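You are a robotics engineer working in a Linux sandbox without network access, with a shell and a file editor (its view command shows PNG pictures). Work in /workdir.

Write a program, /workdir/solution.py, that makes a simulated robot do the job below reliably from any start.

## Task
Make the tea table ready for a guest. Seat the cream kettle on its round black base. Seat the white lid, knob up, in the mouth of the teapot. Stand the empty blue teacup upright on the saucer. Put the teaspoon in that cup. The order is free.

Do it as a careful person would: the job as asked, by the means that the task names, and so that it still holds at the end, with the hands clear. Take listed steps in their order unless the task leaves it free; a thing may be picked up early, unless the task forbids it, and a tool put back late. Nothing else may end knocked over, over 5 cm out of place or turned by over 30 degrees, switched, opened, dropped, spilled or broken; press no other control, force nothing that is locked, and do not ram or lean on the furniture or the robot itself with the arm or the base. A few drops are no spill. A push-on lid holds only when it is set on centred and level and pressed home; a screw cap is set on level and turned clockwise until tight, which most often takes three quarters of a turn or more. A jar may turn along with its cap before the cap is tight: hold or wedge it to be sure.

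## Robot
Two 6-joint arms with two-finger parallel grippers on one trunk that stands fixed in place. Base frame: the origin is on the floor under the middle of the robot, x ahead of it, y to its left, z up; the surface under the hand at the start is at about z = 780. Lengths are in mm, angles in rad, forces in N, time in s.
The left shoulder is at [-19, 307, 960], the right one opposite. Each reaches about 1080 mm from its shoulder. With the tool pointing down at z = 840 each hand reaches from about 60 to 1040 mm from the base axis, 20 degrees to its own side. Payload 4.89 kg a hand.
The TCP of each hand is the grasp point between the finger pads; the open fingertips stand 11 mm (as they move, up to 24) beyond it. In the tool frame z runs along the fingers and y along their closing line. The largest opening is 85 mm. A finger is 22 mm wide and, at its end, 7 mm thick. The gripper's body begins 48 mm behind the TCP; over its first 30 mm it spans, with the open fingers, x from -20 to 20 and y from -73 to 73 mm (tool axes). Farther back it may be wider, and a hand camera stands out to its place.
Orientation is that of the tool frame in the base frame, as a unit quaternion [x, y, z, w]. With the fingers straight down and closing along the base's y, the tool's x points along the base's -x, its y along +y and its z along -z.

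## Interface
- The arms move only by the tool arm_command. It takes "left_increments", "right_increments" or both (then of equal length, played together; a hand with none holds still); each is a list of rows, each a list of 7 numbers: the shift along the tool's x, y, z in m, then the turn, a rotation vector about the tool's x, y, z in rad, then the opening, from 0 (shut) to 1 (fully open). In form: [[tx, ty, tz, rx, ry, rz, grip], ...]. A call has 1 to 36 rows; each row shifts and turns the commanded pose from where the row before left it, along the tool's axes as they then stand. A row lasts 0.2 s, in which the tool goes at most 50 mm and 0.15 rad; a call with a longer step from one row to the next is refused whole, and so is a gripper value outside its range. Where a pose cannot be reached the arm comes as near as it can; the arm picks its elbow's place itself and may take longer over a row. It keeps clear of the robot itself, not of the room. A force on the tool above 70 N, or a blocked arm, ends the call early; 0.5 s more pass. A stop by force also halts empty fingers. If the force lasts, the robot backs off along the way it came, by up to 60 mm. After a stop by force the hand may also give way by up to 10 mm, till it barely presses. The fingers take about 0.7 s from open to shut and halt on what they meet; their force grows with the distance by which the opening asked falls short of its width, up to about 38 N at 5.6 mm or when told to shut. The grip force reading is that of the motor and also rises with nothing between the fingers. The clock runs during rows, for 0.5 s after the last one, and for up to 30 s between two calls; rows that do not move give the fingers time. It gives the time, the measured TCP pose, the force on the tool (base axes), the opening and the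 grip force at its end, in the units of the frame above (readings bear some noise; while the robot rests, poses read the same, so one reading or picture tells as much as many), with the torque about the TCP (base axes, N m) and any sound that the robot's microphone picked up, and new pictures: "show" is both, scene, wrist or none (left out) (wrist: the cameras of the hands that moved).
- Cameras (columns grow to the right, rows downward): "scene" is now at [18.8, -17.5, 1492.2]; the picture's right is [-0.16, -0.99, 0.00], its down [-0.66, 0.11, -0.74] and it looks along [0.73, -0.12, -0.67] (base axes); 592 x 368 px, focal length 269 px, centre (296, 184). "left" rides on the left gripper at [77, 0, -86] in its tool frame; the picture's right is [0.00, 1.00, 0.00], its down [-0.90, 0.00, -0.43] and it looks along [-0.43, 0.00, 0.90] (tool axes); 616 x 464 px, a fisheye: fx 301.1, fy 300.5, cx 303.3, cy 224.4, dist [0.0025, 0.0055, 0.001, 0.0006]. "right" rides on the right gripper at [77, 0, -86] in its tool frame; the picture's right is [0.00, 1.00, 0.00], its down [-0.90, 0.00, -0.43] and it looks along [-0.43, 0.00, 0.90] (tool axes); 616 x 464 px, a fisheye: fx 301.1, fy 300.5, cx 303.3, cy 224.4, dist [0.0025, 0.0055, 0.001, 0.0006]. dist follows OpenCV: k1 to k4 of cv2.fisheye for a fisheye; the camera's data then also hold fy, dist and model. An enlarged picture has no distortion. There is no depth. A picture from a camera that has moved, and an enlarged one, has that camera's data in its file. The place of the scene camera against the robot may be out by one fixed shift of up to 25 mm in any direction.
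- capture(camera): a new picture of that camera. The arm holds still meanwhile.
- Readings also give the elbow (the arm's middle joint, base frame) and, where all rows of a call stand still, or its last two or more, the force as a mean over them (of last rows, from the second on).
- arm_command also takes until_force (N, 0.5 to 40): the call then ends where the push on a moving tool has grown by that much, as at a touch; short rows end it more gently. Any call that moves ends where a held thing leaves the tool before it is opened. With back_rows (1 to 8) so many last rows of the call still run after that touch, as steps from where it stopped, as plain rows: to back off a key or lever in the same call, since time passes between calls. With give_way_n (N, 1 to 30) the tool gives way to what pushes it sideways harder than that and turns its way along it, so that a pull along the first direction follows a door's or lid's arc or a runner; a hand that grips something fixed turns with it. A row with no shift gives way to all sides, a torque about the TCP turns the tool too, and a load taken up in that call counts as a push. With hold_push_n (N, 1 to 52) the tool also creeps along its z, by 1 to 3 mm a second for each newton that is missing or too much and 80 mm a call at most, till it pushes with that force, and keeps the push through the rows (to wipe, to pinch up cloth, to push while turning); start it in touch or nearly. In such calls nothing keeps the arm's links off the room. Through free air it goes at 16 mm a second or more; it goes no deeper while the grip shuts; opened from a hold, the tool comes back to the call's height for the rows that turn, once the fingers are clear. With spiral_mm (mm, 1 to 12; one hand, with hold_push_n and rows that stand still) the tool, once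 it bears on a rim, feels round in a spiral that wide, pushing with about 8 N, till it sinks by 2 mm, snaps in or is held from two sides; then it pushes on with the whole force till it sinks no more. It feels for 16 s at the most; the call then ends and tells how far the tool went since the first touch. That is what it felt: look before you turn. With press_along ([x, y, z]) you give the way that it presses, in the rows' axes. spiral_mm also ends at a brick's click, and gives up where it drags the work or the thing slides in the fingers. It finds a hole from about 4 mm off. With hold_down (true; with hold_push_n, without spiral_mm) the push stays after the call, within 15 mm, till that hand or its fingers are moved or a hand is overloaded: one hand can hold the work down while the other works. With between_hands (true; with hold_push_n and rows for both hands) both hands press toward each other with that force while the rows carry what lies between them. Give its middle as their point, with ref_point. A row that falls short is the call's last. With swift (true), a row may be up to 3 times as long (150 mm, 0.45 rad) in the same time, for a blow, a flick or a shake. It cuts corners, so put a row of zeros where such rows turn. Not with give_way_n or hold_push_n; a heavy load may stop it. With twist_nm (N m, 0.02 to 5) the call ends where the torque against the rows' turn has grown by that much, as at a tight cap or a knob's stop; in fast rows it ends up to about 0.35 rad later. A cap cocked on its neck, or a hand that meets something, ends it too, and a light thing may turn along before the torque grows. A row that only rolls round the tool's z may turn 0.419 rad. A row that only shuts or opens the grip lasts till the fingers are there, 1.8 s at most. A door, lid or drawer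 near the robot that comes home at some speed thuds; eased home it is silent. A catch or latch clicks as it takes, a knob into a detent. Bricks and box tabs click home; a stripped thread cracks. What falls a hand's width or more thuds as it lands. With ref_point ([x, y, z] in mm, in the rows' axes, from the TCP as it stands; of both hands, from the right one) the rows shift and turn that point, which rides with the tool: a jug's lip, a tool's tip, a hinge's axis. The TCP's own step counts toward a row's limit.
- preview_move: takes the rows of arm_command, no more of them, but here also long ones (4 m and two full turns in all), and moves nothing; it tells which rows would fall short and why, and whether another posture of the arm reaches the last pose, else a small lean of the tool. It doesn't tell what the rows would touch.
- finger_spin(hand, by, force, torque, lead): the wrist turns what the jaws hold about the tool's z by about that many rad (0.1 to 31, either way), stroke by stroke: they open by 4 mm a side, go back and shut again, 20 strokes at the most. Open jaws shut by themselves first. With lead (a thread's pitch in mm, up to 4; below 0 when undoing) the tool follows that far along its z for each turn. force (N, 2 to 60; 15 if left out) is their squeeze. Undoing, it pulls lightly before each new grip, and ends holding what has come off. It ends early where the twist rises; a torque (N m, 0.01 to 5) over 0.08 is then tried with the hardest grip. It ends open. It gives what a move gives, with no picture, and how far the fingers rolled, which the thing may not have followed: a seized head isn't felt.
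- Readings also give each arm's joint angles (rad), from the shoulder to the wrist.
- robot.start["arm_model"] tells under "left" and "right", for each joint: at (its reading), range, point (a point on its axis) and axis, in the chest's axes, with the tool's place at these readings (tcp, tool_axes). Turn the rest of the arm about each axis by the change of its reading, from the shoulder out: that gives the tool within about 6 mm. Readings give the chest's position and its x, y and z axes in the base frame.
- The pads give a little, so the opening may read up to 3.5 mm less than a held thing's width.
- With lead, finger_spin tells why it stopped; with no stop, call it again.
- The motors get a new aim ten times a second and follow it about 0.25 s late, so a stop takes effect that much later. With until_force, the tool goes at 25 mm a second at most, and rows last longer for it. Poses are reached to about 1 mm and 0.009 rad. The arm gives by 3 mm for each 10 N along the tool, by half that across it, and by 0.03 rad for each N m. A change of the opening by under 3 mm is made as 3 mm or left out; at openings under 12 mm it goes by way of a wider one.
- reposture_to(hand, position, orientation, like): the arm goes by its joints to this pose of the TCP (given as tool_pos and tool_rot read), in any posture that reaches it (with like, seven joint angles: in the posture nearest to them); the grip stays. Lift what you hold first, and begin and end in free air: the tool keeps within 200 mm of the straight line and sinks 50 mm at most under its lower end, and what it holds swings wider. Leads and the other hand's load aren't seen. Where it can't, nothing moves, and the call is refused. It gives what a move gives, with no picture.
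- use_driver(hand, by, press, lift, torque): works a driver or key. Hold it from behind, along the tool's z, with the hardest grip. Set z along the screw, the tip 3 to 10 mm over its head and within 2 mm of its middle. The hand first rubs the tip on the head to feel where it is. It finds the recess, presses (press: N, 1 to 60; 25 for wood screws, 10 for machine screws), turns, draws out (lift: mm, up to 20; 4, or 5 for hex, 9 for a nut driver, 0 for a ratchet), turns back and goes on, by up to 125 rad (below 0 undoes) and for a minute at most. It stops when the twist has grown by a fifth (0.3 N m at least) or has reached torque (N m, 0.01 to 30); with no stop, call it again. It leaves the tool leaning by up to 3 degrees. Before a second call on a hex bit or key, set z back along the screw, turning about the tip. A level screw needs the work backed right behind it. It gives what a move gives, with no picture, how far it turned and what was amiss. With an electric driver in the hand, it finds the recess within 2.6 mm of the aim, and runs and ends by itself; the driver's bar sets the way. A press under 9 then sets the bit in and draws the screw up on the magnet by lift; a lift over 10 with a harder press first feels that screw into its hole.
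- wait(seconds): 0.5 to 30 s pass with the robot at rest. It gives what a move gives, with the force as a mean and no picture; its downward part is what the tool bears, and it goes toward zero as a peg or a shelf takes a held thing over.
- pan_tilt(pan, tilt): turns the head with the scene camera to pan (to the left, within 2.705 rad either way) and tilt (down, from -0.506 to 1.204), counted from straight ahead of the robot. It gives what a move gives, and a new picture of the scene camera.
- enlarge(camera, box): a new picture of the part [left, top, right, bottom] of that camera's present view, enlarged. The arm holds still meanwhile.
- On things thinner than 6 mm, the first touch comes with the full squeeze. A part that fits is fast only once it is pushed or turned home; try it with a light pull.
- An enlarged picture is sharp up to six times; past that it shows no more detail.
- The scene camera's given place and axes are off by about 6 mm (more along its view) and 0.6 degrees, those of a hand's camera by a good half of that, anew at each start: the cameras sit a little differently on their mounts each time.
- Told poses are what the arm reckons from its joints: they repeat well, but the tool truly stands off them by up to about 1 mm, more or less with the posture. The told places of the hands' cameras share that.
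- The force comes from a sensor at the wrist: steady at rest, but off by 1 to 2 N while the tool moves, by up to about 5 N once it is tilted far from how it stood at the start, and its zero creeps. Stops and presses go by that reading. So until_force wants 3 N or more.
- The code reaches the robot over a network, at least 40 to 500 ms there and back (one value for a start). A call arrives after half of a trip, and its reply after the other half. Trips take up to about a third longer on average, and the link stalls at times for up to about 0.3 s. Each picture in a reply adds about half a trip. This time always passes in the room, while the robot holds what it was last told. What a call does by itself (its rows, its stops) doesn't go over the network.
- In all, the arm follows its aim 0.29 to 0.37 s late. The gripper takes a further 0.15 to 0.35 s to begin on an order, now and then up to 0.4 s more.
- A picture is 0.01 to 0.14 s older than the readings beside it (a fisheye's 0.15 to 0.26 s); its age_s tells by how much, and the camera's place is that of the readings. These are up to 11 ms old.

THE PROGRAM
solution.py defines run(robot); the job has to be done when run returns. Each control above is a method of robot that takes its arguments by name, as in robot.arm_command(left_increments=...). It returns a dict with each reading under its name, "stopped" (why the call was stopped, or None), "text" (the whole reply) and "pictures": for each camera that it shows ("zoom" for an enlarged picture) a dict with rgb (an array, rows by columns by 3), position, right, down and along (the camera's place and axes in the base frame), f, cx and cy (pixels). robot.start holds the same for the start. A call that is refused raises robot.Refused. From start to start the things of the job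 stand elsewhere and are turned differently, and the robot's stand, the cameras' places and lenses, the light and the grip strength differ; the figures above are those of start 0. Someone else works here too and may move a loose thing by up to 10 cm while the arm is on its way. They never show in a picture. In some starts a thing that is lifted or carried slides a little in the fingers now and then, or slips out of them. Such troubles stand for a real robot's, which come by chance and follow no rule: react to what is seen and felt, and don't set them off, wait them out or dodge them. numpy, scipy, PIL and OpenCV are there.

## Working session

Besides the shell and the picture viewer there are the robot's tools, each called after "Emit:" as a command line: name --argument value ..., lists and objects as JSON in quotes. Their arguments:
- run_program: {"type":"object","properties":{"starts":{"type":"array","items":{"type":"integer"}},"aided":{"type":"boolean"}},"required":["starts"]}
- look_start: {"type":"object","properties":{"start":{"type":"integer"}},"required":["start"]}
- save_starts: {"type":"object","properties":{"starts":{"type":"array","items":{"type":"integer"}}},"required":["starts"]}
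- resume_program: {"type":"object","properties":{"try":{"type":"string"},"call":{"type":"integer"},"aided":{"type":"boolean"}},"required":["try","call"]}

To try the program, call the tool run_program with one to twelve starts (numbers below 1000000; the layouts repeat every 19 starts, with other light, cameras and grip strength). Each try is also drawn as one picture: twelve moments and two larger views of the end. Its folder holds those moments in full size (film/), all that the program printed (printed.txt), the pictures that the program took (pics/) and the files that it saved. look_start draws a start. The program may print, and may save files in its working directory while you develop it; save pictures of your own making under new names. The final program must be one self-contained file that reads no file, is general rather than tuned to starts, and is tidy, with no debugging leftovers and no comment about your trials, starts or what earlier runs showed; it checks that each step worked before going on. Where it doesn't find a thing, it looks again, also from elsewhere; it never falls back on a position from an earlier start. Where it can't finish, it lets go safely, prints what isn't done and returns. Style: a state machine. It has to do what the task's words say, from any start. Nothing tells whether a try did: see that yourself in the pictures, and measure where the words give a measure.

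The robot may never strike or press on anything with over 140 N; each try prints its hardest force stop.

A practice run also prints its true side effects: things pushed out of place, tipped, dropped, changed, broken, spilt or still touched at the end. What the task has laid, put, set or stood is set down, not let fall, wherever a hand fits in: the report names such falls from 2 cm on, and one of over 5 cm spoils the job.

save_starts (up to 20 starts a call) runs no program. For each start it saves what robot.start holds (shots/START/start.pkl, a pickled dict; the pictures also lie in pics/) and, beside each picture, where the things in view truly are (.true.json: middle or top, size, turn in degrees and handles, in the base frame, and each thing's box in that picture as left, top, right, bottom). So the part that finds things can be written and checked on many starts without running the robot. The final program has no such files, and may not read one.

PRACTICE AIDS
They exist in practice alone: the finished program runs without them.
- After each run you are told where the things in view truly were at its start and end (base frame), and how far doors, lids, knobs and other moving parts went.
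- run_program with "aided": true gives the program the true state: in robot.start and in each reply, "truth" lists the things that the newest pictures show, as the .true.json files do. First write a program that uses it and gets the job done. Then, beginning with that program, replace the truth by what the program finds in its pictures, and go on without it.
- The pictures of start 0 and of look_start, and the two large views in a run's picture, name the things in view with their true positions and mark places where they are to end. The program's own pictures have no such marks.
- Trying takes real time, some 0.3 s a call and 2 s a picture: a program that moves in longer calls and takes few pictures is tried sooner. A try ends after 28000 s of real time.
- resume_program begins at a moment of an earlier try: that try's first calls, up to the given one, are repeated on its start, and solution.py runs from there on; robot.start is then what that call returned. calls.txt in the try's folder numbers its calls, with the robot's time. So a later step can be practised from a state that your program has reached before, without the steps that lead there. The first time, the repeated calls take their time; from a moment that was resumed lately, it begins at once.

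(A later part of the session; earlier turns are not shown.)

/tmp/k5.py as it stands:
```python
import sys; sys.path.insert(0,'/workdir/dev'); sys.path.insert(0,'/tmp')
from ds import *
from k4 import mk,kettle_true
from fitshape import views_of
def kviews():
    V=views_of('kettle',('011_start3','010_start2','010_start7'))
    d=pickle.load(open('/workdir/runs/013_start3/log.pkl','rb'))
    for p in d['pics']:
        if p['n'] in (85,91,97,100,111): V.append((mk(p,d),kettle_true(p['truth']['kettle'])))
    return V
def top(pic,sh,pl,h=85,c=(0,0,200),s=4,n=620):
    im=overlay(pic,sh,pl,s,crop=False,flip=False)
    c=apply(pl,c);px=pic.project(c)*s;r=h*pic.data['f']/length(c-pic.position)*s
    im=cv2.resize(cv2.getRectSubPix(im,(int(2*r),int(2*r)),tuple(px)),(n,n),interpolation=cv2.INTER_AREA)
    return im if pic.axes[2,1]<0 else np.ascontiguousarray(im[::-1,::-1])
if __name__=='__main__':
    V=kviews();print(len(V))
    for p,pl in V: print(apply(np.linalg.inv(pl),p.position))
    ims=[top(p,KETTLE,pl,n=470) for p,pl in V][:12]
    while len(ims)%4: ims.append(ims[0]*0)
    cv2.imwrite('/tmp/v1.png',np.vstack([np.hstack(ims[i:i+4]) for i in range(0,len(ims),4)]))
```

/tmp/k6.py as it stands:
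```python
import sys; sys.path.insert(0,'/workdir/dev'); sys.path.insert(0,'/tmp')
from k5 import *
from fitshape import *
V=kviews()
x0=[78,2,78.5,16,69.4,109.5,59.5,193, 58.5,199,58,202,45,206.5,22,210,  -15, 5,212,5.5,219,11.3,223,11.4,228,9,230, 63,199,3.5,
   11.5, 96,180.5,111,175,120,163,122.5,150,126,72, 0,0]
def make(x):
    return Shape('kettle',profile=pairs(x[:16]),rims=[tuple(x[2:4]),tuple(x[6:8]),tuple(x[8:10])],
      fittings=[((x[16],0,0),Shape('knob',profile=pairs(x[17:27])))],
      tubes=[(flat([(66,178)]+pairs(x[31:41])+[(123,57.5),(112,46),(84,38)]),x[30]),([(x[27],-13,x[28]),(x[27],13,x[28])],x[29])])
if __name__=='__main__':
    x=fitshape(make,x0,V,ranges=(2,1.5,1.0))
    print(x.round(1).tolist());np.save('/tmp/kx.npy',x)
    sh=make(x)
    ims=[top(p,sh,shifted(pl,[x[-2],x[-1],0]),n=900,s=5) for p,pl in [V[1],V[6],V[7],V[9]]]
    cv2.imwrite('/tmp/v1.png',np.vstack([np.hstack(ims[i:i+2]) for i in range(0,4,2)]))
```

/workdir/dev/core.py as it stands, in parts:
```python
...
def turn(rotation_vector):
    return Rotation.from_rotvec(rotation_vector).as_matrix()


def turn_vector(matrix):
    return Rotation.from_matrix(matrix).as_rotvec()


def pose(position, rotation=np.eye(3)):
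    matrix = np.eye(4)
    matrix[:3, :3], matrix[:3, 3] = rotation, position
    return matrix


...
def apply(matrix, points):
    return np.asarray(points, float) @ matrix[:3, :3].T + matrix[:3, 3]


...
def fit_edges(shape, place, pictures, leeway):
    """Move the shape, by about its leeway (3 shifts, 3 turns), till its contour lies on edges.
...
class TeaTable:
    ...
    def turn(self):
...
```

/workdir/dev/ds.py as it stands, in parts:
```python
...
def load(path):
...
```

View /tmp/v1.png

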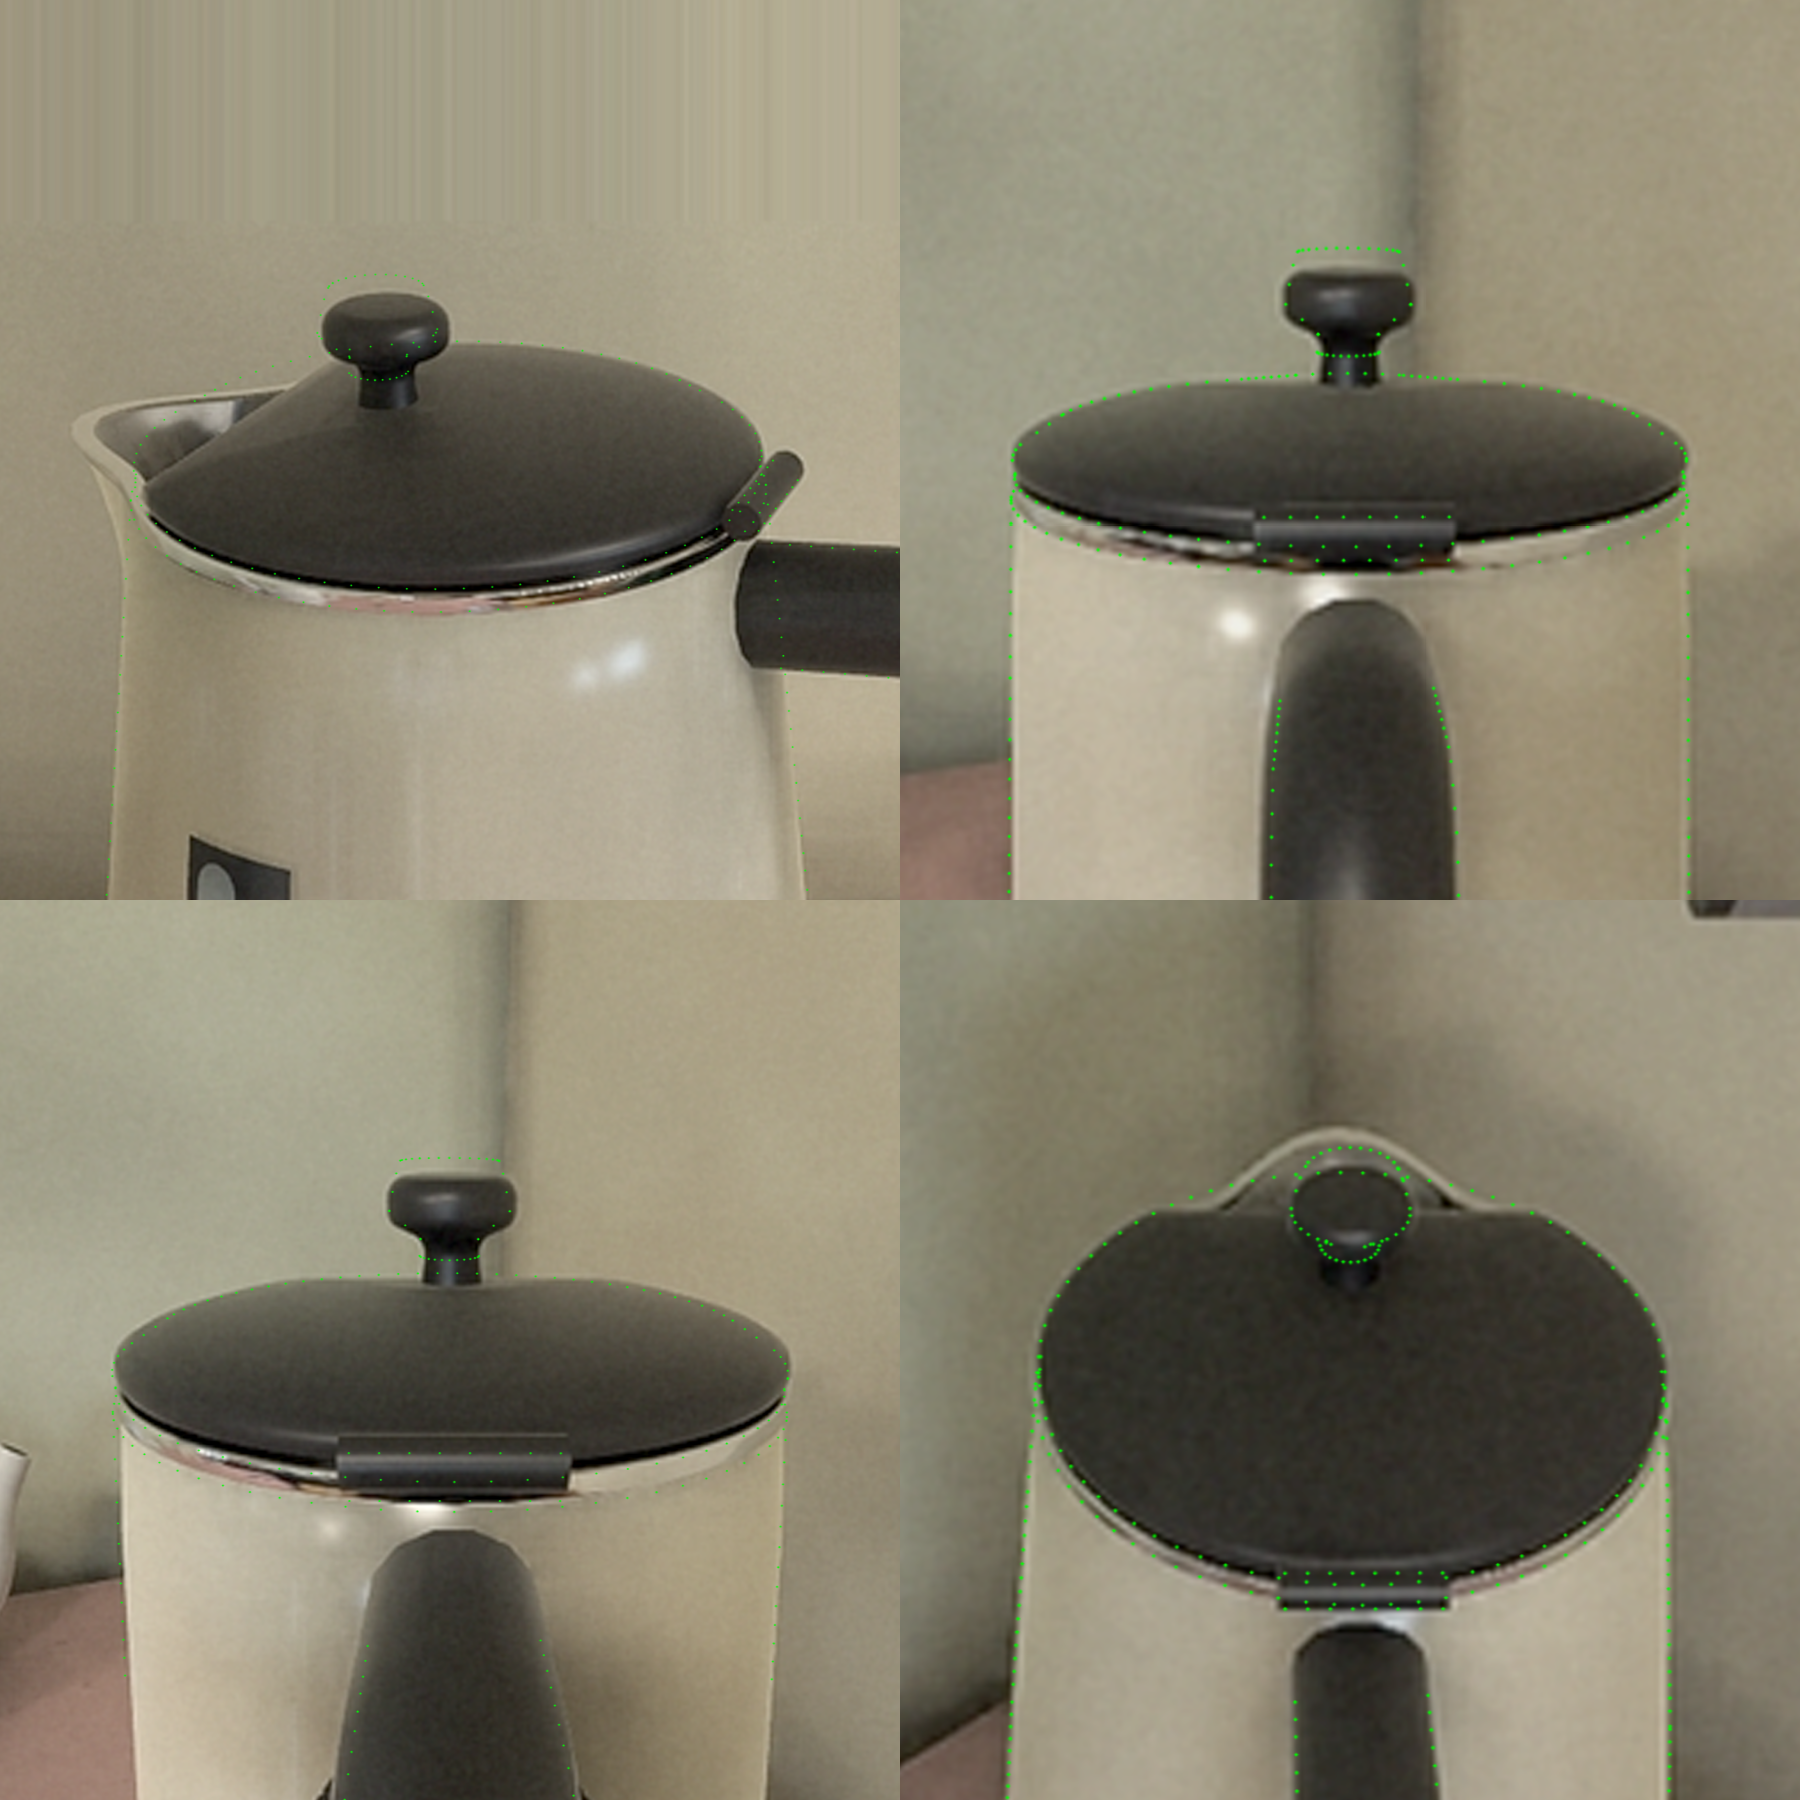

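```bash
cd /workdir && sed -i 's/58.5,199,58,202,45,206.5,22,210,  -15, 5,212,5.5,219,11.3,223,11.4,228,9,230, 63,199,3.5,/58.5,197.4,58.5,200.5,51.3,205,22,208,  -13, 5,208,5,214,11.3,219,11.4,224,8.5,226.7, 62.5,200.5,3.4,/; s/^   11.5, 96/   12, 96/' /tmp/k6.py && python3 /tmp/k6.py && cat > /tmp/k7.py <<'E'
import sys; sys.path.insert(0,'/tmp')
from k6 import *
x=np.load('/tmp/kx.npy');sh=make(x)
rng=np.random.default_rng(1)
for i in (6,7,8,9):
  p,pl=V[i]
  for s in (KETTLE,sh):
    o=[]
    for k in range(6):
        R=turn(rng.uniform(-1,1,3)*[.02,.04,.02]);c=apply(pl,[95,0,160]);g=pose(c+R@(pl[:3,3]-c)+rng.uniform(-2,2,3),R@pl[:3,:3])
        f,share=fit_edges(s,g,[p],[6,6,6,.1,.1,.05])
        e=np.linalg.inv(pl)@f;o.append([*e[:3,3],*np.degrees(turn_vector(e[:3,:3])),share])
    print(i,np.mean(o,0),np.std(o,0))
E
python3 /tmp/k7.py
```

```text
2 0.36 3861
1.5 0.34 3683
1.0 0.27 3221
[78.3, 4.6, 78.9, 18.4, 70.3, 102.9, 59.6, 193.8, 58.5, 196.8, 58.7, 200.1, 52.7, 204.7, 22.0, 208.0, -12.7, 5.7, 209.4, 4.6, 214.7, 10.5, 219.0, 10.7, 224.3, 8.5, 227.0, 61.4, 199.4, 3.2, 11.3, 96.8, 180.2, 110.5, 174.6, 119.8, 162.1, 122.1, 150.2, 125.2, 69.6, -0.1, -0.2]
6 [-1.03  0.63  0.88  0.13 -0.15 -0.47  0.85] [0.02 0.04 0.26 0.02 0.12 0.01 0.01]
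6 [ 0.71  0.65 -0.06  0.15 -0.85 -0.46  0.94] [1.06 0.07 0.19 0.02 0.71 0.   0.01]
7 [-3.53  0.98  1.35  0.13  0.25 -0.24  0.77] [3.3  0.16 1.3  0.05 1.11 0.38 0.02]
7 [ 1.13  1.15  0.49  0.19 -0.62 -0.71  0.92] [0.16 0.07 0.01 0.02 0.04 0.05 0.  ]
8 [-2.78  0.19  1.33  0.02  0.02  0.16  0.79] [1.77 1.03 0.57 0.31 0.51 0.51 0.04]
8 [ 1.03 -0.56  0.96 -0.2  -0.47  0.14  0.94] [0.1  0.1  0.01 0.03 0.02 0.14 0.01]
9 [ 0.6   0.02  1.17 -0.04 -0.28 -0.15  0.88] [0.06 0.1  0.19 0.05 0.04 0.05 0.  ]
9 [ 0.93 -0.08  0.04 -0.09 -0.42 -0.18  0.9 ] [0.33 0.07 0.45 0.04 0.5  0.01 0.01]
```

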